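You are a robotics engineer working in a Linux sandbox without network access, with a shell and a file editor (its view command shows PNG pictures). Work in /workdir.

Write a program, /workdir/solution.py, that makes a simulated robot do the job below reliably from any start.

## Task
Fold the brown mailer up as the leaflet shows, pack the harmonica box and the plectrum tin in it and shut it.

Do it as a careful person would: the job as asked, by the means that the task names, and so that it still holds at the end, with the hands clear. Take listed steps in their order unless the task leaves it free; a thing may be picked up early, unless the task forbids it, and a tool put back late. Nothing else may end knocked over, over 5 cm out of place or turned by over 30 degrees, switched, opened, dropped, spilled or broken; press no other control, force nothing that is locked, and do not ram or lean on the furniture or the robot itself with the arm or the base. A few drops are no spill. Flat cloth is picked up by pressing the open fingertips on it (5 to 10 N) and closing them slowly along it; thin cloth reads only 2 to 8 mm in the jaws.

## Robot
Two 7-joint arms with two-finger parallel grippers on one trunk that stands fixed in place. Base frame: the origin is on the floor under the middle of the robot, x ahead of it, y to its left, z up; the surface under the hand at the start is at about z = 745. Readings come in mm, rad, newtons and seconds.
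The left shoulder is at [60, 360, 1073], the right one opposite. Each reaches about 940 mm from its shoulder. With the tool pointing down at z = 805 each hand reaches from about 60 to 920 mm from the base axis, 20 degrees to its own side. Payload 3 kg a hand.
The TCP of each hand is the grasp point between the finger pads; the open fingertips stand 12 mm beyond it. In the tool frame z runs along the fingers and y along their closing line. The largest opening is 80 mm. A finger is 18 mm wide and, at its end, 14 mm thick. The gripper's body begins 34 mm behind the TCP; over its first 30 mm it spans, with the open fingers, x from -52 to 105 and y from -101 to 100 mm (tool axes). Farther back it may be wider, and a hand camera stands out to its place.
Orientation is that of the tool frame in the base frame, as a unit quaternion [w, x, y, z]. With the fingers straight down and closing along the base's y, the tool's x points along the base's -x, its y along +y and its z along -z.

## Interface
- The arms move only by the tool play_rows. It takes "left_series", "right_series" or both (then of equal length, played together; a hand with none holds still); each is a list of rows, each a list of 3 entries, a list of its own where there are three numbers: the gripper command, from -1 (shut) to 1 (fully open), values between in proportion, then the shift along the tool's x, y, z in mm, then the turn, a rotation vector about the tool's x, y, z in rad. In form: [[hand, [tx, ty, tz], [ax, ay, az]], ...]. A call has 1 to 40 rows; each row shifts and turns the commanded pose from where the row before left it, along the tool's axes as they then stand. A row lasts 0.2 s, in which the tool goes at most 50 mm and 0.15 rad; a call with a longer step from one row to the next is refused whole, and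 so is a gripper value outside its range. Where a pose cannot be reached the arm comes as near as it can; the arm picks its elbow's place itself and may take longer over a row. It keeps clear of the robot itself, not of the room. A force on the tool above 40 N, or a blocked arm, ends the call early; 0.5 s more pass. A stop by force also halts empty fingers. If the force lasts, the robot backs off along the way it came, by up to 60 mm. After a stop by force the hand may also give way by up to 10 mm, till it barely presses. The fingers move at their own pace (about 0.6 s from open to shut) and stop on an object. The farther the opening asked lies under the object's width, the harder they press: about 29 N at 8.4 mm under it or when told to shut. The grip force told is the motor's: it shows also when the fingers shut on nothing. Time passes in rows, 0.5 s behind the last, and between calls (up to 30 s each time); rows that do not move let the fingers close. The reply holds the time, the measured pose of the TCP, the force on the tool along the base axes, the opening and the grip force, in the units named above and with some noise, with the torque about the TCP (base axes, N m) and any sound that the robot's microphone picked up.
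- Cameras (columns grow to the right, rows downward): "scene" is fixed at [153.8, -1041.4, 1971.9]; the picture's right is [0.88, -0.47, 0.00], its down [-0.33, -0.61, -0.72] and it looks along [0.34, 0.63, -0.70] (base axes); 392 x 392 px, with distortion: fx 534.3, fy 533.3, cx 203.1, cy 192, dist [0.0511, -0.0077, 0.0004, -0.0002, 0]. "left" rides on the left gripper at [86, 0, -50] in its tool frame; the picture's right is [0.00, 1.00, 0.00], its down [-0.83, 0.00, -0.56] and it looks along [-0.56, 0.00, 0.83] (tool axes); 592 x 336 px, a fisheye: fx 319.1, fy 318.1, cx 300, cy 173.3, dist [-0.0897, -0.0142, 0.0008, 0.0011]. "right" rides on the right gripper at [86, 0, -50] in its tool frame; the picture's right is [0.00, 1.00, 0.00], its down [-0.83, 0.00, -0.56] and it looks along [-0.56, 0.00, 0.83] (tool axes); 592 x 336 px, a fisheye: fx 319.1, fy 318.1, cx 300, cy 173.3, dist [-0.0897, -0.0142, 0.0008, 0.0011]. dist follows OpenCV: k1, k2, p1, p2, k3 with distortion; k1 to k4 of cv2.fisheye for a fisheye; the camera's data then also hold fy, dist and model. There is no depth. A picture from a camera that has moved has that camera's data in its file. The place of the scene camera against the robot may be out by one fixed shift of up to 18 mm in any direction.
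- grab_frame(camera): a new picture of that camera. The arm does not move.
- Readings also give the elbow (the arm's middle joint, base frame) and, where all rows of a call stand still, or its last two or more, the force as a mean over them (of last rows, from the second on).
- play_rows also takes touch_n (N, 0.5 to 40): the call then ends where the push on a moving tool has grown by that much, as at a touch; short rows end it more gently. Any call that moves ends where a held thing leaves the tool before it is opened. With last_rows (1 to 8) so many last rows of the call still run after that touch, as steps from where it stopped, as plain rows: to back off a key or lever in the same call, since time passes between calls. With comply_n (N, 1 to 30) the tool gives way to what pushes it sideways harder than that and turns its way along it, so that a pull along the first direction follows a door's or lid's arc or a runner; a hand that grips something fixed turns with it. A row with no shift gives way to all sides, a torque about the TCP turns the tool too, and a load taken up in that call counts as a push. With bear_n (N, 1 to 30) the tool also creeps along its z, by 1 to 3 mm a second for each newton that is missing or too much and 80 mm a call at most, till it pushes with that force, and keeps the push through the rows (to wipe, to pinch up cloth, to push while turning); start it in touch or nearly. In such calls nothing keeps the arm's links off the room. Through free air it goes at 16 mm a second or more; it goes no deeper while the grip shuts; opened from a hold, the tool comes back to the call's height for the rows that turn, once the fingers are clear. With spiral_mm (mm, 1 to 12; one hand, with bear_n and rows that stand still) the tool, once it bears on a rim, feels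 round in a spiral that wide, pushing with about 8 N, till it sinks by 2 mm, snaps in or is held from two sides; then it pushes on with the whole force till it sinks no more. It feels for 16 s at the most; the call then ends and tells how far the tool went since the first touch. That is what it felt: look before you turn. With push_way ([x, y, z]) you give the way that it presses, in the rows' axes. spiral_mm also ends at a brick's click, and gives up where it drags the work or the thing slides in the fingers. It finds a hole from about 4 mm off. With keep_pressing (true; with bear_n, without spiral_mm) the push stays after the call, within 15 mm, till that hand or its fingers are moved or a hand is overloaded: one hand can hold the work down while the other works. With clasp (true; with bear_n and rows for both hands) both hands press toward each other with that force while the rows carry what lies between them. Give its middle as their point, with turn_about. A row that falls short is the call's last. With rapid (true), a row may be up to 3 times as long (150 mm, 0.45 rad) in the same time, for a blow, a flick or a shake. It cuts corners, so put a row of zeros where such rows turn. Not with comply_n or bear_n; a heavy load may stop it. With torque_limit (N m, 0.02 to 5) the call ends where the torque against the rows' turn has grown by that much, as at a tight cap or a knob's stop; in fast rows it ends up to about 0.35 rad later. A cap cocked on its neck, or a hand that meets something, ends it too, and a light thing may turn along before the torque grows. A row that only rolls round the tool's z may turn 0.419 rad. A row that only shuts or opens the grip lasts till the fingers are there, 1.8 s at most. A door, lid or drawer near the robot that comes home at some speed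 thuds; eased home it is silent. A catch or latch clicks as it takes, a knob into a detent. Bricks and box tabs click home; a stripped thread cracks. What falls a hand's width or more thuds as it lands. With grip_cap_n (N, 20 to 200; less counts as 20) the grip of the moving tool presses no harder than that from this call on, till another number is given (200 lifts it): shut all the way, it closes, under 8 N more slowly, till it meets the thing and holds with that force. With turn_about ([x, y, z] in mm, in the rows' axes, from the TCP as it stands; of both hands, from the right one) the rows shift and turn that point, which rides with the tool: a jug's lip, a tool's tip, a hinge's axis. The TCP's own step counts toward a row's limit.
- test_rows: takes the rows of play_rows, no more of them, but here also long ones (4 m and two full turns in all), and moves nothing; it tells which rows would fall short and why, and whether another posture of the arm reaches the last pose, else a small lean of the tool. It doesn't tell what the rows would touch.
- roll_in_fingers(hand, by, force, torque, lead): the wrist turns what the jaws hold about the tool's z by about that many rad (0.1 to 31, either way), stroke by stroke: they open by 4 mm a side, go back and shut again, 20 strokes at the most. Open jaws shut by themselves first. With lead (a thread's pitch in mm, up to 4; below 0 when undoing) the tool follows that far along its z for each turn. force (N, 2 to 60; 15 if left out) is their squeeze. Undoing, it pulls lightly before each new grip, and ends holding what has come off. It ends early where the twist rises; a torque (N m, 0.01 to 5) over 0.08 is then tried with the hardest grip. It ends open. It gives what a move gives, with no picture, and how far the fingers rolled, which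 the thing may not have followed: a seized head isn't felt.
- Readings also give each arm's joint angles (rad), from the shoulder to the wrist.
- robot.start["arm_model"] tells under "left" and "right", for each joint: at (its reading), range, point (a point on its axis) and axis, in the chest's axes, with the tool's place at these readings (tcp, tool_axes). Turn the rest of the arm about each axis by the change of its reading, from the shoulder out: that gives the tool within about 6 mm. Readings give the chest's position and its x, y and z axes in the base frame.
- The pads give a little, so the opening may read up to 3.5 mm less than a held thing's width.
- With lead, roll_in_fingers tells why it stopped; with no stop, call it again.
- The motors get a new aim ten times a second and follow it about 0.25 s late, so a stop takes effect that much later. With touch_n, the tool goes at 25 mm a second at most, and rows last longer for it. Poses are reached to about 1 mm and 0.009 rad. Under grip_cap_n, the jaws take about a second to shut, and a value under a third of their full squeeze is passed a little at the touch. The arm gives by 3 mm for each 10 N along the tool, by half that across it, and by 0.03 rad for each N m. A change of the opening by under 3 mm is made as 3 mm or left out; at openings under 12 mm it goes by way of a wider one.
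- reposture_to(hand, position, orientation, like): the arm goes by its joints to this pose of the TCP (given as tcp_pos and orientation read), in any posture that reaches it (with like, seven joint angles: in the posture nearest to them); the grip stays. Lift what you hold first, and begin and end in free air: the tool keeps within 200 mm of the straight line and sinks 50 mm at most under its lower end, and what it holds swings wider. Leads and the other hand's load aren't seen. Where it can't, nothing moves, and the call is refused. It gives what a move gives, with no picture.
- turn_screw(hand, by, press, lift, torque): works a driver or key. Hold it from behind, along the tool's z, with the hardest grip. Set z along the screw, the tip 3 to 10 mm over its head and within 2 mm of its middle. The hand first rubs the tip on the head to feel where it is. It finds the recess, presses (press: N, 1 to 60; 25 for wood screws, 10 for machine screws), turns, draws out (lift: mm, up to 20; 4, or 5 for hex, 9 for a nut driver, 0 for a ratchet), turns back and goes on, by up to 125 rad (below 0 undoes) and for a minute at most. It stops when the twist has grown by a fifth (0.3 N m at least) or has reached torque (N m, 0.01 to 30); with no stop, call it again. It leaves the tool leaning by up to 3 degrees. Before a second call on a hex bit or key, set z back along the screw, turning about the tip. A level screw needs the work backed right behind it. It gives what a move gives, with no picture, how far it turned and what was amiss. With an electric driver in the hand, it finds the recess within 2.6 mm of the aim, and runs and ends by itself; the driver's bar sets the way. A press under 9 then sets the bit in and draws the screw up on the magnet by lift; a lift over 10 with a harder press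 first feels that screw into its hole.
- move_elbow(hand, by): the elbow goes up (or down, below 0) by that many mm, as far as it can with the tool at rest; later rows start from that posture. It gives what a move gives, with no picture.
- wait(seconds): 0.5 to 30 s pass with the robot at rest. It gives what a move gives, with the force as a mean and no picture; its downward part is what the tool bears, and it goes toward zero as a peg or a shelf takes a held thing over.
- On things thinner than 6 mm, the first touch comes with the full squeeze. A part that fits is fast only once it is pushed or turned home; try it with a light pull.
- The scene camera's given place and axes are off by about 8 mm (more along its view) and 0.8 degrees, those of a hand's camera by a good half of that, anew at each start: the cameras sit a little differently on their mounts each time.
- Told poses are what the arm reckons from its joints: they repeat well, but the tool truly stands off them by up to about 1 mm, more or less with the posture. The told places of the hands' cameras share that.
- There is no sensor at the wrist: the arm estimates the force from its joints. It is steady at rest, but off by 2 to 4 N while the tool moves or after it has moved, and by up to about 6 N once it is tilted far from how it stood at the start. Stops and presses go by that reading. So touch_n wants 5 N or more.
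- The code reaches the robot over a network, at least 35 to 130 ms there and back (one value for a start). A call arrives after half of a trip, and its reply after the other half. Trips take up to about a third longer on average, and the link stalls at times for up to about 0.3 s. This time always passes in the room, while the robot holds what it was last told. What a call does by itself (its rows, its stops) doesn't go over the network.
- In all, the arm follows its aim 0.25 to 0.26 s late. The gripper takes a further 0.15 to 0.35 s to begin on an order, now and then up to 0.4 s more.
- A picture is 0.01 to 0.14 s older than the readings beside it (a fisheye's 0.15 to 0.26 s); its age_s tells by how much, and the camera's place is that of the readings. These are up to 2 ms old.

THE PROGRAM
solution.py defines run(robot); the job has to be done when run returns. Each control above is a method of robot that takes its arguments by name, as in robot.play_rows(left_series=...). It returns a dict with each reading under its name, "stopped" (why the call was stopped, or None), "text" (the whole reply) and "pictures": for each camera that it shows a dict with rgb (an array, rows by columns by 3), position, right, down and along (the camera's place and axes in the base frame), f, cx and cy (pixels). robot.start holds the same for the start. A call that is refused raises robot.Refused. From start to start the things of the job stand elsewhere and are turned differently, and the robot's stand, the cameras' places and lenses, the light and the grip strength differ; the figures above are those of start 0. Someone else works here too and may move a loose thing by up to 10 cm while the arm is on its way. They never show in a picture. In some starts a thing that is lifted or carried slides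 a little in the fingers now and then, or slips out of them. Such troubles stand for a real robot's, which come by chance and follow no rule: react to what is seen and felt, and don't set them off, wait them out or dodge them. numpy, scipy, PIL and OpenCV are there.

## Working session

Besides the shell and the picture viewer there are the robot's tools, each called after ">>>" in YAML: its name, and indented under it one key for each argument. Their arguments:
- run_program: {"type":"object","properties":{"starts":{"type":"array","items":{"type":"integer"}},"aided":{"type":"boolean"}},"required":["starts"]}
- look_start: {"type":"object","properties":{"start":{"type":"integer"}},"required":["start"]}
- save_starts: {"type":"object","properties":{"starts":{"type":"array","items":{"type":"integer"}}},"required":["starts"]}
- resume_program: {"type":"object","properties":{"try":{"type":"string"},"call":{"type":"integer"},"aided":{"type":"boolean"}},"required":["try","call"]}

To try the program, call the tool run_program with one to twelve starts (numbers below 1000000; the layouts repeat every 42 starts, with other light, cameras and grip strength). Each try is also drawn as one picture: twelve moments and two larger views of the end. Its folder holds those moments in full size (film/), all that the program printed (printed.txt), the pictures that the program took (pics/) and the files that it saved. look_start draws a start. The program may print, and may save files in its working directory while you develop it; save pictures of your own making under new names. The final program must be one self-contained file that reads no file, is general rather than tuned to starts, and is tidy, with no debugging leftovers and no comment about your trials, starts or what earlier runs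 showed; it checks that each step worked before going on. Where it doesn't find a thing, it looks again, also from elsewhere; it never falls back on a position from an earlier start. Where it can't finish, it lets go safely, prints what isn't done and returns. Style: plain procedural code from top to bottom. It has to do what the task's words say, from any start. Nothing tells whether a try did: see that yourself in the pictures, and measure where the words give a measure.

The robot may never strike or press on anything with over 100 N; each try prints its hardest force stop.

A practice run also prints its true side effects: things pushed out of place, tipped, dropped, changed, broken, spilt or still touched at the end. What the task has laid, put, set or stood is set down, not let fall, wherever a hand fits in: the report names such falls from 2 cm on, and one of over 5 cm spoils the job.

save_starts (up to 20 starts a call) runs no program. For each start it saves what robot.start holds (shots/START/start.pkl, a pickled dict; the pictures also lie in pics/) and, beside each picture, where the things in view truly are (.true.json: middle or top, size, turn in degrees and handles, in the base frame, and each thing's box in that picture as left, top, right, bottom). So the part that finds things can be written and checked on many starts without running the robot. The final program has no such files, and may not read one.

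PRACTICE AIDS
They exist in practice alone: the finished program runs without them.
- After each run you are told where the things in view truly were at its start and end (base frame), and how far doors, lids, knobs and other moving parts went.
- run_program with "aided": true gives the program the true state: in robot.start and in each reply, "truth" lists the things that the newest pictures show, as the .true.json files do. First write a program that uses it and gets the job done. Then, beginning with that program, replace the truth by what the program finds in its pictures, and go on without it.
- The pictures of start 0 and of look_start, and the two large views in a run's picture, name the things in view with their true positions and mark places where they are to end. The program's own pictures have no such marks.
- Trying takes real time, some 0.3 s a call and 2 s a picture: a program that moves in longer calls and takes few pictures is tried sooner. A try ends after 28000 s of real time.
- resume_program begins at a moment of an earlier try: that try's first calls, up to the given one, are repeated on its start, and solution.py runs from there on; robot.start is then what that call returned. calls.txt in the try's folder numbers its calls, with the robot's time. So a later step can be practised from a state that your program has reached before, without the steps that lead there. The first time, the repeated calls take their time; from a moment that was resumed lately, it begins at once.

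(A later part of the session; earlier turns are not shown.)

```bash
cd /workdir && cat p/4_fold.py
```

```text
# ---------------------------------------------------------------- watching and holding the mailer

def near(panel):
    """The name of a panel on the worker's side."""
    return worker() + " " + panel


def angle_of(panel):
    return S.mailer.get(panel, 0)


def lid_angle():
    """How far the lid leans forward from upright."""
    return angle_of("back") + angle_of("lid") - 90


def look(changed=None):
    """Look at the mailer with the worker, and with the holder if it is free, and take up its frame."""
    views = []
    for place, azimuth in (((190, -30, 250), -30), ((150, -90, 330), -65), ((230, 60, 320), 0)):
        if S.holding:
            move(at(place, aim(azimuth), jaw=80), rest=2)
            settle(worker())
            views.append(shoot(worker()))
        else:
            views += shoot_both(place, aim(azimuth))
        if track(views, changed or {}):
            set_frame(S.mailer["x"], S.mailer["y"], S.mailer["yaw"])
            return
    raise RuntimeError("the mailer does not look as it should")


def still_there():
    """Whether the worker, from where it last looked, sees that nobody has moved the mailer since."""
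    track([shoot(worker())], {})
    return np.linalg.norm(local(S.mailer["x"], S.mailer["y"])) < 8


def astray():
    return np.linalg.norm(local(S.place["x"], S.place["y"])) > 50 or abs(wrap(S.yaw - S.place["yaw"])) > 10


def slide_back():
    """Slide the mailer back to the work place, if it is astray. One hand grips it, the other keeps pace."""
    if astray():
        turn, origin = rz(S.place["yaw"] - S.yaw), S.origin
        S.mailer.update(S.place)
        set_frame(**S.place)
        move(*[dict(by(hand), tcp=S.origin + turn @ (S.aimed[hand]["tcp"] - origin), axes=turn @ S.aimed[hand]["axes"])
               for hand in (worker(), holder())], speed=50, rest=1)


def back_off():
    """After a move was cut short, take the worker, and a holder that has no hold, up and away."""
    for hand, outward in ((worker(), 1), (holder(), -1))[:1 if S.holding else 2]:
        S.aimed[hand] = measured(hand)
        for point in (by(hand, jaw=max(S.jaw[hand], 30)), by(hand, (15 * outward, 0, 40), speed=40),
                      by(hand, (60 * outward, 0, 110), speed=100)):
            move_hand(hand, point, rest=2, may_stop=True)


def fold(step, panel, expected, least, also=()):
    """Do a step until a look shows that it has folded a panel by the least angle."""
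    for _ in range(3):
        try:
            step()
        except RuntimeError as trouble:
            print("Trouble with the %s: %s" % (panel, trouble))
            back_off()
        S.mailer[panel] = expected
        look({panel: sorted((0, expected + np.copysign(25, expected))), **dict(also)})
        if abs(angle_of(panel)) >= least:
            return
    raise RuntimeError("the %s does not stay folded" % panel)


def hold_flap():
    """Press the holder's side of the blank on the table."""
    axes = aim(180, 15)
    stand_by(holder())
    move(hold=[at((-200, 0, 110), axes, jaw=70), at((-195, 0, 40), axes), at((-195, 0, 10), axes, speed=120)], rest=2)
    require(bear_down(15), "the holding hand does not bear on the blank")
    S.holding = True


def lift_off_flap():
    move([by(worker(), (0, 0, 12), speed=40), by(worker(), (0, 0, 90), speed=120), at((280, 0, 150), DOWN)])


# ---------------------------------------------------------------- front and back wall

def peg(angle, x=54, lift=0, speed=None):
    """Waypoint with a finger under the tuck flap's side, where it holds lid and back wall at an angle."""
    c, s = cos_sin(angle)
    below = np.interp(angle, [15, 90, 120, 170], [9, 10, 10, 2])
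    axes = aim(-90, 0, np.interp(angle, [115, 165], [-62, -15]))
    return at((x, 56.5 + 203 * c + below * s, 1.5 + 203 * s - below * c + lift), axes, (0, -40, 12), 80, speed)


def start_back_wall():
    """Tip the blank over the table's edge to get a finger under the lid, and crease the back wall."""
    lay_out()
    x = 30 if S.mailer["y"] > 40 else -30
    move([at((220, 200, 160), DOWN), peg(14, 110, 30), peg(14, 100)],
         [at((x, -100, 70), DOWN, jaw=10), at((x, -108, 8), DOWN), at((x, -108, -9), DOWN, speed=30)], rest=1)
    move(peg(14, speed=60))
    axes = aim(-90, -5)
    move(hold=[at((x, -108, 8), DOWN, speed=40), at((x, -100, 35), DOWN),
               at((-15, -15, 35), axes, jaw=80), at((-15, -15, 10), axes, speed=120)], rest=2)
    require(bear_down(15), "the holding hand does not bear on the blank")
    move([peg(angle, speed=120) for angle in (30, 45, 60, 75)]
         + [peg(50), peg(30), peg(18), peg(18, 100), peg(18, 150, 40)])
    way, axes = S.place["x"] - S.mailer["x"], aim(-90, -3)
    move(hold=[by(holder(), (0, 0, 13), speed=50), at((0, 36, 9), axes, speed=120)], rest=1)
    move(hold=at((0, 38, 3.4), axes, speed=15))
    for _ in range(3):
        if move(hold=at((0, 50 + way, 3.4), axes, speed=60), may_stop=True):
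            break
    move(hold=[at((0, 46 + way, 3.4), axes, speed=40), at((0, 40 + way, 20), axes, speed=60), at((-60, 10 + way, 110), DOWN)])
    x, y = placed(S.mailer, (0, way))
    S.mailer.update(x=x, y=y)
    set_frame(x, y, S.yaw)


def on_front(angle, x, jaw, reach=50, lift=0, lean=0, facing=None, speed=None):
    """Waypoint with the jaws astride the front wall at an angle, `reach` from its crease."""
    c, s = cos_sin(angle)
    axes = rx(90 - (facing or angle)) @ aim(0 if x > 0 else 180, lean)
    return at((x, -56.5 - reach * c, 1.5 + reach * s + lift), axes, TCP, jaw, speed)


def fold_front_wall():
    """Rock the blank onto its lid, which lifts the front wall into the jaws, and bend that past upright."""
    if S.holding:
        S.holding = False
        move(hold=[by(holder(), (0, 0, 12), speed=40), by(holder(), (0, 0, 90), speed=120)])
    stand_by(holder())
    stand_by(worker(), ELBOW_IN)
    c, s = cos_sin(angle_of("back"))
    edge, axes = np.array([40, 56.5 - 163 * c, 1.5 + 163 * s]), rx(32) @ aim(0)
    move([at((220, -40, 190), aim(-30)), at((130, -100, 170), aim(0, 0, 20)), at(edge - 70 * axes[:, 2], axes, TCP, 60)],
         [at((-40, 100, 70), DOWN, jaw=80), at((-40, 98, 45 * s / c + 14), DOWN), at((-40, 102, 4.5), DOWN, speed=40)])
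    move(at(edge, axes, TCP, speed=80))
    move(by(worker(), jaw=18), rest=3)
    move(hold=[at((-40, 102, 70), DOWN, speed=120), at((-220, 40, 140), DOWN)])
    move(by(worker(), jaw=0), rest=4)
    require(1.5 < opening(worker()) < 17, "the front wall is not in the jaws")
    move([on_front(62, 40, 0, lift=6), on_front(75, 40, 0, lift=3), on_front(90, 40, 0, lift=3)], speed=80, rest=1)
    if opening(worker()) > 4.5:                         # the wall lies aslant in the jaws; eased, it lets them shut
        move([on_front(angle, 40, 0, lift=3) for angle in (75, 60)], speed=100, rest=3)
        move([on_front(angle, 40, 0, lift=3) for angle in (75, 90)], speed=100)
    move([on_front(angle, 40, 0, lift=3) for angle in (105, 115, 125)], speed=100, rest=1)
    move([on_front(angle, 40, 0, lift=2) for angle in (105, 85, 64)], speed=150)
    slide_back()
    hold_flap()
    leave_card((0, -18, 38))
    move([on_front(64, 40, 40, 110), at((200, -60, 170), aim(-30))])


def fold_back_wall():
    """Swing the lid far over, so that the back wall stays nearly upright."""
    start = angle_of("back") - 7
    stand_by(worker())
    move([at((260, 100, 200), DOWN), peg(start, 120, 30), peg(start, 100), peg(start, speed=60)])
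    move([peg(angle) for angle in (35, 50, 65, 80, 95, 110, 125, 140) if angle > start], speed=150, rest=2)
    move([peg(angle) for angle in (125, 110, 95, 80, 65, 60)] + [peg(60, 170)])


# ---------------------------------------------------------------- ears

HAND_CORNERS = np.array([(x, side * y, z) for side in (-1, 1) for x, y, z in (
    (9, 53, 12), (-9, 53, 12), (22, 100, -34), (-22, 100, -34), (29, 100, -48), (-29, 100, -48), (105, 22, -40))])

# An ear's angle, how far from its wall's crease the finger meets it, and the hand's azimuth, pitch and roll.
BACK_EAR_PATH = ((0, 24, 0, 30, -17), (15, 22, -15, 30, -20), (30, 20, -30, 28, -27), (45, 17, -45, 22, -30),
                 (60, 15, -60, 20, -31), (75, 15, -68, 16, -34), (90, 15, -76, 10, -38), (105, 15, -85, 4, -41),
                 (120, 15, -94, 0, -43), (135, 14, -105, 0, -43), (155, 14, -115, 0, -43), (176, 15, -122, 0, -43))
FRONT_EAR_PATH = ((0, 24, -135, 0, -32), (15, 22, -135, -4, -30), (30, 20, -130, -8, -30), (45, 17, -120, -14, -30),
                  (60, 15, -110, -12, -30), (75, 15, -105, -10, -30), (90, 15, -105, -10, -30),
                  (105, 15, -105, -10, -30), (120, 15, -105, -10, -25), (135, 14, -105, -10, -20),
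                  (150, 14, -105, -10, -18))


def touching(place, normal, axes, finger, gap):
    """Where the TCP is when the tip of one wide open finger lies against a panel, whose normal points away from it."""
    corners = np.array([(x, finger * y, 12) for x in (-8.8, 8.8) for y in (40, 40 + FINGER)]) @ axes.T
    ahead = corners @ normal
    contact = np.average(corners, 0, np.exp((ahead - ahead.max()) / 2))
    return place - contact + normal * (contact @ normal - ahead.max() - 1.5 - gap)


def on_ear(end, wall, entry, out=38, gap=0, speed=None):
    """Waypoint with a finger on the outer face of the back (end=1) or front (end=-1) wall's ear."""
    ear, height, *orientation = entry
    c, s = cos_sin(wall + 8 * cos_sin(ear)[0])
    up, inward = np.array([0, end * c, s]), np.array([0, -end * s, c])
    c, s = cos_sin(ear)
    along, normal, axes = [c, 0, 0] + s * inward, c * inward - [s, 0, 0], aim(*orientation)
    tcp = touching([85, end * 56.5, 1.5] + height * up + out * along, normal, axes, -1, gap)
    lowest = (HAND_CORNERS @ axes.T + tcp)[:, 2].min()
    return at(tcp + up * max(0, 10 - lowest) / up[2], axes, TCP, 80, speed)


def sweep_ear(end, wall, path, approach):
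    """Push an ear round until it nearly lies on its wall; it springs back to about a right angle."""
    stand_by(worker(), ELBOW_IN)
    move([approach, on_ear(end, wall, path[0], 105, 10), on_ear(end, wall, path[0], 70, 10),
          on_ear(end, wall, path[0], gap=10, speed=80)])
    move([on_ear(end, wall, entry) for entry in path], speed=90, rest=1)
    move([on_ear(end, wall, entry, gap=2) for entry in path[-2:3:-1]]
         + [on_ear(end, wall, path[4], gap=12), at((220, end * 20, 130), aim(-90, 0, -20))], speed=120)


def fold_back_ear():
    sweep_ear(1, 67, BACK_EAR_PATH, at((300, 80, 150), aim(-45, 15)))


def fold_front_ear():
    sweep_ear(-1, np.clip(angle_of("front"), 50, 68), FRONT_EAR_PATH, at((250, -45, 110), aim(-120, 0, -25)))


# ---------------------------------------------------------------- side walls

def front_hold(angle, jaw=0, reach=30, lift=0.5, **options):
    return on_front(angle, -66.5, jaw, reach, lift, lean=12, **options)


def close_on_front():
    """Shut the holder's jaws. Returns whether the front wall is between them."""
    move(hold=by(holder(), jaw=0), rest=4)
    S.holding = 1.5 < opening(holder()) < 6
    return S.holding


def hold_leaning_front():
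    """Take the front wall so deep that the holder's body also comes down on the ears beside it."""
    stand_by(holder(), ELBOW_OUT)
    move(hold=[at((-160, -30, 170), aim(-135, 10)), front_hold(72, 70, 50, 70, facing=82),
               front_hold(72, 70, 50, -2, facing=82, speed=80), front_hold(82, 24, 50, speed=60),
               front_hold(82, 10, 38, speed=60)], rest=1)
    move(hold=front_hold(82, 10, speed=10), rest=1)
    require(close_on_front(), "the front wall is not in the holder's jaws")


def hold_upright_front(x, lean):
    """Look at the box and have it held afresh by its front wall."""
    above = (90, x, 36, 38, 125, lean)
    for _ in range(4):
        look()
        stand_by(holder(), ELBOW_OUT)
        move(hold=[at((-160, -40, 180), aim(-135, 10)), on_front(*above)], rest=2)
        if still_there():
            down = [on_front(90, x, 36, 38, 70, lean), on_front(90, x, 36, 38, 0.5, lean, speed=80)]
            if move(hold=down, rest=1, may_stop=True) and close_on_front():
                return slide_back()
            move(hold=by(holder(), jaw=36), rest=4)
        move(hold=[on_front(*above, speed=100), at((-160, -40, 180), aim(-135, 10))])
    raise RuntimeError("the front wall is not in the holder's jaws")


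def let_go_of_front():
    """Take the holder off the front wall and make it the worker."""
    S.side, S.holding = -S.side, False
    leave_card((8, 0, 66))
    move([by(worker(), (8, 0, 60)), at((160, -40, 180), aim(-45, 10)), at((260, 0, 170), DOWN)])


def straighten_walls():
    """Raise the back wall by the lid and turn the front wall upright; the holder's body then keeps the back ear down."""
    stand_by(worker())
    move([at((260, 100, 200), DOWN), peg(45, 150), peg(45)] + [peg(angle, speed=120) for angle in (60, 80, 92)], rest=1)
    move(hold=[front_hold(92, speed=30), front_hold(92, facing=94.5, speed=15)], rest=1)
    move([peg(80), peg(60), peg(60, 170), at((260, 0, 180), DOWN)])


def under_wall(angle, reach=116, speed=None):
    """Waypoint with the shut fingers under the side wall's flap, which stands at an angle."""
    c, s = cos_sin(angle)
    below = 1.5 + 14 * max(0, cos_sin(60 - angle)[1])
    return at((88 + reach * c + below * s, -4, 1.5 + reach * s - below * c), aim(-90, 9, -30), (0, FINGER, 12), 0, speed)


def raise_side_wall():
    """Tilt the mailer by its front wall to get the worker under the flap, and push that upright."""
    stand_by(worker(), ELBOW_OUT)
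    level = by(holder(), speed=40)
    pivot = S.origin + S.axes @ [-88 * S.side, 0, 0]
    tilt = S.axes @ ry(-15 * S.side) @ S.axes.T
    tilted = dict(level, tcp=pivot + tilt @ (level["tcp"] - pivot), axes=tilt @ level["axes"])
    move([under_wall(25, 190), under_wall(19, 145)], tilted, rest=1)
    move(under_wall(19, speed=60))
    move(hold=level, rest=1)
    move([under_wall(angle) for angle in (30, 45, 60, 75)] + [under_wall(90, 105)], speed=100, rest=1)


def over_wall(angle, reach, lean, jaw=46):
    """Waypoint with the leading finger on the inner wall, which is bent by an angle over the upright outer one."""
    (c, s), (top_c, top_s) = cos_sin(angle), cos_sin(min(0.85 * angle, 90))
    axes, normal = aim(-90, np.interp(angle, [75, 130], [9, 2]), -lean), np.array([c, 0, s])
    edges = np.array([(0, jaw / 2, 12), (0, jaw / 2 + FINGER, 12)])
    clear = edges @ axes.T @ normal
    contact = np.average(edges, 0, np.exp((clear.min() - clear) / 1.5))
    place = [88 - 6.5 * top_s - reach * s, np.interp(angle, [75, 130], [-4, 3]), 65 + 6.5 * top_c + reach * c]
    return at(place + normal * (1.5 + contact @ axes.T @ normal - clear.min()), axes, contact, jaw)


def astride_wall(x, z, jaw, lean=0, speed=None):
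    return at((x, 3, z), aim(-90, 1, lean), jaw=jaw, speed=speed)


def roll_inner_wall():
    """Bend the inner wall over and down into the box, until the jaws have both walls between them.

    Stroked from its root outward, it bends at the outer of the two creases first, which lays the wall's top flat.
    """
    move([over_wall(0, 33, 30, jaw) for jaw in (12, 24, 36, 46)], speed=60)
    move([over_wall(*entry) for entry in ((15, 28, 30), (30, 26, 28), (45, 26, 26), (60, 28, 24), (75, 30, 22),
                                          (90, 33, 20), (105, 37, 16), (120, 41, 10), (135, 46, 4, 42))], speed=60, rest=1)
    for z, jaw in ((30, 34), (28, 26), (27, 18)):
        move(astride_wall(91 - jaw / 2, z, jaw), speed=30, rest=2)
    require(opening(worker()) < 25, "the inner wall is jammed")


def press_wall(*stages):
    """Go through heights, openings and leans astride the side wall. Below 22 mm the palm presses on its top."""
    for z, jaw, lean in stages:
        move(astride_wall(84.8 + 0.21 * lean, z, jaw, lean), speed=8 if z < 22 else 40, rest=3, may_stop=True)


def flatten_top(start, end, jaw):
    """Press on the side wall's top with the palm and stroke it inward."""
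    move([astride_wall(start, 26, jaw, speed=40), astride_wall(start, 15, jaw), astride_wall(end, 13, jaw)],
         speed=10, rest=2, may_stop=True)
    move(astride_wall(end + 1, 26, jaw), speed=30, may_stop=True)


def latch_inner_wall():
    """Pinch the walls together and press on their top, until both tabs click into the floor.

    Leaning, the jaws get the tabs past the floor. Pinched, pressed and rocked, the tabs find their slots.
    """
    S.clicks = 0
    for depth in (12.5, 11, 9.5):
        flatten_top(80, 74, 34)
        move([astride_wall(84, 27, 28, 8), astride_wall(86, 26, 32, 15)], speed=60, may_stop=True)
        move(astride_wall(90, 25, 0, 15), speed=15, rest=4, may_stop=True)
        if opening(worker()) > 20:
            continue
        press_wall((23, 7, 0), (17, 7, 0), (depth, 7, 9), (depth, 7, 0), (23, 14.5, 0))
        if S.clicks < 2:
            press_wall((16, 14.5, 0), (16, 0, 0), (11, 0, 0), (23, 14.5, 0))
        if S.clicks >= 2:
            flatten_top(85.5, 82.5, 22)
            break
    press_wall((24, 30, 0))
    move([astride_wall(84.8, 100, 30, speed=100), at((220, 0, 150), DOWN)])
    require(S.clicks >= 2, "the tabs of the %s do not click home" % near("inner wall"))


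def fold_side_wall():
    raise_side_wall()
    roll_inner_wall()
    latch_inner_wall()
    S.mailer.update({near(panel): 90 for panel in ("outer", "top", "inner", "front ear", "back ear")}, front=90, back=88)
    look()


# ---------------------------------------------------------------- the lid's flaps

WING_AXES = aim(0, 70)


def behind_wing(angle, out, gap=0):
    """Waypoint with a finger on the outer face of a wing of the upright lid."""
    c, s = cos_sin(angle)
    x, y, _ = touching(np.array([77 + out * c, 55 - out * s, 0]), np.array([-s, -c, 0]), WING_AXES, 1, gap)
    return at((x, y, 106), WING_AXES, TCP, 80)


def astride_lid(y, jaw, x=55, speed=None):
    return at((x, y, 102), WING_AXES, jaw=jaw, speed=speed)


def fold_wing():
    """Push a wing round and pinch it briefly flat on the lid; it springs back to a right angle."""
    reposture(worker(), at((320, -10, 190), DOWN), ELBOW_UP)
    move([at((250, 60, 170), aim(-30, 35)), behind_wing(0, 100, 22), behind_wing(0, 36, 22)])
    move([behind_wing(*entry) for entry in ((0, 36), (20, 38), (40, 40), (60, 40), (80, 40), (100, 40), (115, 38), (130, 33))],
         speed=90, rest=1)
    move([astride_lid(62, 60), astride_lid(57, 40), astride_lid(54, 20)], speed=20, rest=2)
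    move(astride_lid(53.5, 0), rest=4)
    move(astride_lid(53.5, 60), rest=3)
    move([astride_lid(60, 80, 110, 80), astride_lid(40, 80, 200)])


def fold_near_wing():
    """Seen against the lid, a wing shows no angle; a look only tells that it no longer sticks out."""
    fold(fold_wing, near("wing"), 92, 25)
    S.mailer[near("wing")] = 92
    let_go_of_front()


def let_go_of_top():
    if S.holding:
        S.holding = False
        move(hold=[by(holder(), (0, 0, 14), speed=40), by(holder(), (-25, 0, 40), speed=80),
                   at((-220, -10, 150), ry(-35) @ aim(-45)), at((-260, -10, 170), DOWN)])


def hold_top(side):
    """Look at the box and have it held afresh by the top of a side wall, the holder lying low beside it.

    The top is narrow, so the fingertips first nudge the wall along: then it is known to stand right before them.
    """
    axes, lower, upper, nudge = aim(0, -70), (-8.8, 0, 12), (8.8, 0, 12), 5
    for _ in range(5):
        let_go_of_top()
        look({"lid": (angle_of("lid") - 20, angle_of("lid") + 20)})
        if astray():
            hold_upright_front(-25, 0)
            let_go_of_front()
            continue
        S.side = side
        stand_by(holder())
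        move(hold=[at((-220, -10, 150), ry(-35) @ aim(-45)), at((-190, -10, 120), axes, lower, 60)], rest=2)
        S.holding = True
        if still_there() and move(hold=[at((-125, 0, 70), axes, upper), at((-98, 0, 58), axes, upper, speed=80),
                                        at((nudge - 89.5, 0, 58), axes, upper, speed=20)], rest=1, may_stop=True):
            set_frame(*(S.origin + S.axes[:, 0] * nudge * side)[:2], S.yaw)
            move(hold=[at((-95, 0, 58), axes, upper, speed=40), at((-101, -10, 77), axes, lower, speed=100),
                       at((-85.5, -10, 76), axes, lower, speed=40), at((-85.5, -10, 73.5), axes, lower, speed=20)], rest=2)
            if bear_down(18):
                return
    raise RuntimeError("the holding hand does not bear on the side wall")


def fold_tuck():
    """Pull the lid far back by its tuck flap, held upright, which creases the flap and leaves the box wide open."""
    def holding(lean, jaw=None, lift=0, speed=None):
        c, s = cos_sin(lean)
        return at((0, np.interp(lean, [-3, 30], [57, 61]) + 109.5 * s, 101 + 109.5 * c + lift), aim(0), TCP, jaw, speed)

    hold_top(1)
    start = -3 if abs(lid_angle()) < 12 else -lid_angle()
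    move([at((200, 40, 290), aim(0, 20)), holding(start, 60, 60), holding(start, speed=100)], rest=1)
    move(by(worker(), jaw=0), rest=4)
    require(1.5 < opening(worker()) < 6, "the tuck flap is not in the jaws")
    require(measured(holder())["tcp"][2] > S.aimed[holder()]["tcp"][2] + 2, "the holding hand has slipped off the box")
    move([holding(lean) for lean in (10, 25, 40, 55, 70, 85, 100, 108) if lean > start], speed=110, rest=1)
    move([holding(lean) for lean in (95, 80, 65, 55)], speed=130, rest=1)
    leave_card((0, 0, 60))
    move(at((170, 60, 250), aim(-15)))
    S.mailer["tuck"] = 54
```

```bash
cd /workdir && cat p/5_pack.py
```

```text
# ---------------------------------------------------------------- packing and shutting

def look_inside(name):
    """Where an item lies in the box, as X, Y and its turn against the X axis, or None."""
    for place, axes in (((45, 0, 200), aim(0, -12)), ((-20, -30, 210), aim(-35, -15)), ((110, 10, 180), aim(10))):
        move(at(place, axes, jaw=80), rest=2)
        state = find_item(name, [shoot(worker())], 3)
        if state:
            S.items[name] = state
            x, y = local(state["x"], state["y"])
            return (x, y, wrap((state["yaw"] - S.yaw) * S.side, 180)) if abs(x) < 80 and abs(y) < 55 else None
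    return None


def put_in(name, grip_height, way_down):
    """Fetch an item and let it go low in the box, until a look shows it there."""
    for _ in range(4):
        hold_top(S.side if local(S.items[name]["x"], S.items[name]["y"])[0] > 0 else -S.side)
        spot = parking_spot(name, zones(S.mailer), S.side) if cramped(name) else None
        move(at((200, 60, 230), aim(-40)))
        if spot:
            park(name, spot)
        pick(name, grip_height)
        azimuth = wrap((S.items[name]["yaw"] - S.yaw) * S.side + 80, 180) - 80
        if carry([by(worker(), (0, 0, 40)), at((210, 20, 60), aim(azimuth / 2)), at((190, 0, 95), aim(0)),
                  at((0, 0, 95), aim(0))]) and carry(way_down(), 40):
            release(5)
            move([at((0, 0, 75), aim(0), speed=80), at((0, 0, 120), aim(0))])
        else:
            move(by(worker(), (0, 0, 60)))
        place = look_inside(name)
        if place:
            return place
    raise RuntimeError("the %s does not get into the box" % name)


def pack_tin():
    """Set the tin in the middle, the only place where the hand fits, and push it to the back wall."""
    place = put_in(TIN, 8, lambda: [at((0, 1, 60), aim(0), speed=100), at((0, 1, 22), aim(0))])
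    axes, finger = aim(0, 0, -7), (0, -40 - FINGER, 12)
    for _ in range(3):
        x, y, turn = place
        if y > 23 and abs(turn) < 12:
            return
        x = np.clip(x, -30, 30)
        move([at((x, -35, 75), axes, finger, 80), at((x, -35, 30), axes, finger, speed=100),
              at((x, -35, 17), axes, finger, speed=40)], rest=1)
        move(at((x, 3, 15), axes, finger), speed=40, rest=1)
        move([at((x, -8, 18), axes, finger, speed=60), at((x, -8, 100), axes, finger)])
        place = look_inside(TIN) or place
    raise RuntimeError("the tin leaves no room for the harmonica box")


def pack_harmonica():
    axes = aim(0, 0, -8)
    put_in(HARMONICA, 13, lambda: [at((0, -12, 60), axes, speed=100), at((0, -14, 42), axes), at((0, -16.5, 31.5), axes)])


# The lid's lean, the tuck flap's angle and the hand's lean.
LID_PATH = ((-55, 52, -5), (-40, 58, 3), (-25, 62, 10), (-10, 66, 15), (5, 70, 18), (18, 76, 15), (30, 84, 10),
            (40, 95, 0), (48, 107, -8), (54, 115, -12), (60, 117, -15), (66, 114, -15))


def on_lid(lid, tuck, lean, gap=0, speed=None):
    """Waypoint with the front finger on the tuck flap and, once the lid tips forward, the other on the lid."""
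    c, s = cos_sin(lid)
    crease, top = np.array([0, 56.5 - 109.5 * s, 65 + 109.5 * c]), np.array([0, c, s])
    c, s = cos_sin(lid + tuck)
    along, outward, axes = np.array([0, -s, c]), np.array([0, c, s]), aim(0, 0, -lean)
    tilt = abs(axes[:, 1] @ outward) * FINGER / 2
    place = crease + 42 * along - axes[:, 1] * FINGER / 2 + outward * (1.5 + gap + tilt)
    jaw = np.interp(lid, [-25, 5], [20, 80]) if lid < 25 else min(80, (2.5 - top @ (place - crease)) / cos_sin(lid + lean)[0])
    return at(place, axes, (0, jaw / 2, 12), jaw, speed)


def shut_lid():
    """Swing the lid over with the tuck flap bent in, so that it slips behind the front wall, and press it home."""
    S.mailer.update(front=90, back=89, tuck=53)
    hold_top(S.side)
    start = min(lid_angle(), 30) - 4
    stand_by(worker())
    behind = on_lid(start, 52, -5, 17)
    above = dict(behind, tcp=behind["tcp"] + [0, 0, 50])
    move([at((150, 80, 240), aim(-20), jaw=behind["jaw"]), above], rest=3)
    move(behind, rest=1)
    free = load(worker())
    swung = move([on_lid(*entry) for entry in LID_PATH if entry[0] > start], speed=80, rest=1, may_stop=True)
    require(swung and load(worker()) - free < 11, "the tuck flap does not get behind the front wall")
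    jaw = S.jaw[worker()]
    reach = (120.5 - jaw * cos_sin(15)[0]) / cos_sin(70)[1]

    def pressing(lid, further=0, speed=25):
        c, s = cos_sin(lid)
        place = (0, 56.5 - (reach + further) * s + 1.5 * c, 65 + (reach + further) * c + 1.5 * s)
        return at(place, aim(0, 0, 15), (0, -jaw / 2, 12), speed=speed)

    move([pressing(68, 3, 30), pressing(75, speed=40), pressing(83), pressing(90), pressing(92)], rest=2)
    move([pressing(88, speed=10), pressing(80, speed=20), by(worker(), (0, -5, 70)), at((200, -10, 200), aim(-30))])
    let_go_of_top()
    S.mailer["tuck"] = 88


# ---------------------------------------------------------------- the job

def fold_end_walls():
    lay_out()
    fold(start_back_wall, "back", 22, 10, {"tip": (0, 30)})
    S.mailer["tip"] = 0
    fold(fold_front_wall, "front", 61, 45, {"tip": (0, 30)})
    if not S.holding:
        hold_flap()
    S.mailer["tip"] = 0
    fold(fold_back_wall, "back", 72, 55)


def fold_ears():
    for side in (1, -1):
        if side != S.side:
            S.side = side
            hold_flap()
            lift_off_flap()
        fold(fold_back_ear, near("back ear"), 85, 35, {"back": (45, 90)})
        fold(fold_front_ear, near("front ear"), 85, 30, {"front": (35, 80)})


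def fold_side_walls():
    S.side = 1
    hold_leaning_front()
    lift_off_flap()
    straighten_walls()
    S.mailer.update(front=91, back=84)
    look({"back": (55, 95)})
    fold_side_wall()
    let_go_of_front()
    hold_upright_front(-63.5, 12)
    fold_side_wall()


def fold_lid_flaps():
    fold_near_wing()
    hold_upright_front(-25, 0)                      # near the middle, the hand keeps clear of the folded wing
    fold_near_wing()
    fold(fold_tuck, "lid", -54, 35)


def shut():
    fold(shut_lid, "lid", 90, 80, {"lid": (-75, 95), "tuck": (50, 90)})


def let_go():
    """Set down what is carried and take both hands up and clear."""
    put_down()
    S.holding = False
    back_off()


STEPS = ((survey, "finding the things"), (fold_end_walls, "folding the front and back walls up"),
         (fold_ears, "folding the ears in"), (fold_side_walls, "folding the side walls"),
         (fold_lid_flaps, "folding the lid's flaps"), (pack_tin, "packing the plectrum tin"),
         (pack_harmonica, "packing the harmonica box"), (shut, "shutting the mailer"))


def run(robot):
    begin(robot)
    for done, (step, _) in enumerate(STEPS):
        try:
            step()
        except (RuntimeError, robot.Refused) as trouble:
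            print("Stopped: %s. Not done: %s." % (trouble, "; ".join(what for _, what in STEPS[done:])))
            let_go()
            return
    print("The mailer is folded, packed and shut.")
```

```bash
cd /workdir && grep -n "!!" runs/068_start475/log.txt | head -20; cat rc
```

```text
7:   !! call 11 ['stopped in row 6 (right hand): the force on the tool changed by as much as was asked; the commanded pose now l']
12:   !! call 22 ['stopped in row 4 (right hand): the force on the tool changed by as much as was asked; the commanded pose now l']
22:   !! call 63 ['stopped in row 6 (left hand): the force on the tool passed its limit at 40 N ']
50:   !! call 150 ['heard: click, click']
65:   !! call 186 ['heard: click, click']
81:   !! call 217 ['stopped (right hand): the force on the tool passed its limit at 52 N ']
#!/usr/bin/env python3
"""rc RUN_startS from to [ref call]: per-move record in the mailer frame of the reference call"""
import sys,pickle,glob,numpy as np
from scipy.spatial.transform import Rotation as Rot
np.set_printoptions(suppress=True,precision=1,linewidth=220)
d=glob.glob('/workdir/runs/*%s'%sys.argv[1])[-1]; rec=pickle.load(open(d+'/rec.pkl','rb')); a,b=map(int,sys.argv[2:4]); J='j' in sys.argv
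SH={'front wall':'F','back wall':'B','lid':'L','tuck flap':'T'}
for s in ('left','right'):
    for n,c in (('front ear','fe'),('back ear','be'),('lid wing','w'),('outer wall','o'),('wall top','t'),('inner wall','i')): SH[s+' '+n]=s[0]+c
m=[e for e in rec if e['call']<=a][-1]['T']['brown mailer']; Q=Rot.from_euler('z',m['yaw'],degrees=True).as_matrix(); O=np.array([*m['centre'][:2],745]); old={}
print('frame',O,m['yaw'])
for e in rec:
    ang={SH[k]:v['now'] for k,v in e['T'].items() if k in SH}
    if a<=e['call']<=b:
        r=e['r']; s='%d %.0fs'%(e['call'],r['time_s'])
        for h in ('left','right'):
            R=Rot.from_quat(np.roll(r[h+'_orientation'],-1)).as_matrix(); tip=Q.T@(np.array(r[h+'_tcp_pos'])+12*R[:,2]-O); F=Q.T@r[h+'_wrist_force']
            s+=' %s(%d,%d,%d)w%.0f'%(h[0],*np.round(tip),r[h+'_grip_width'])+(' F%d,%d,%d'%tuple(np.round(F)) if np.linalg.norm(F)>6 else '')
            if J: s+=str(np.array(r[h+'_joint angles']))
        m=e['T']['brown mailer']; c=Q.T@(np.array(m['centre'])-O)
        s+=' M%d,%d,%d y%d t%d '%(*np.round(c),m['yaw'],m['tilt'])+' '.join('%s=%.0f'%(k,v) for k,v in ang.items() if abs(v-old.get(k,0))>2)
        print(s)
    if e['call']>=a: old.update({k:v for k,v in ang.items() if abs(v-old.get(k,0))>2})
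```

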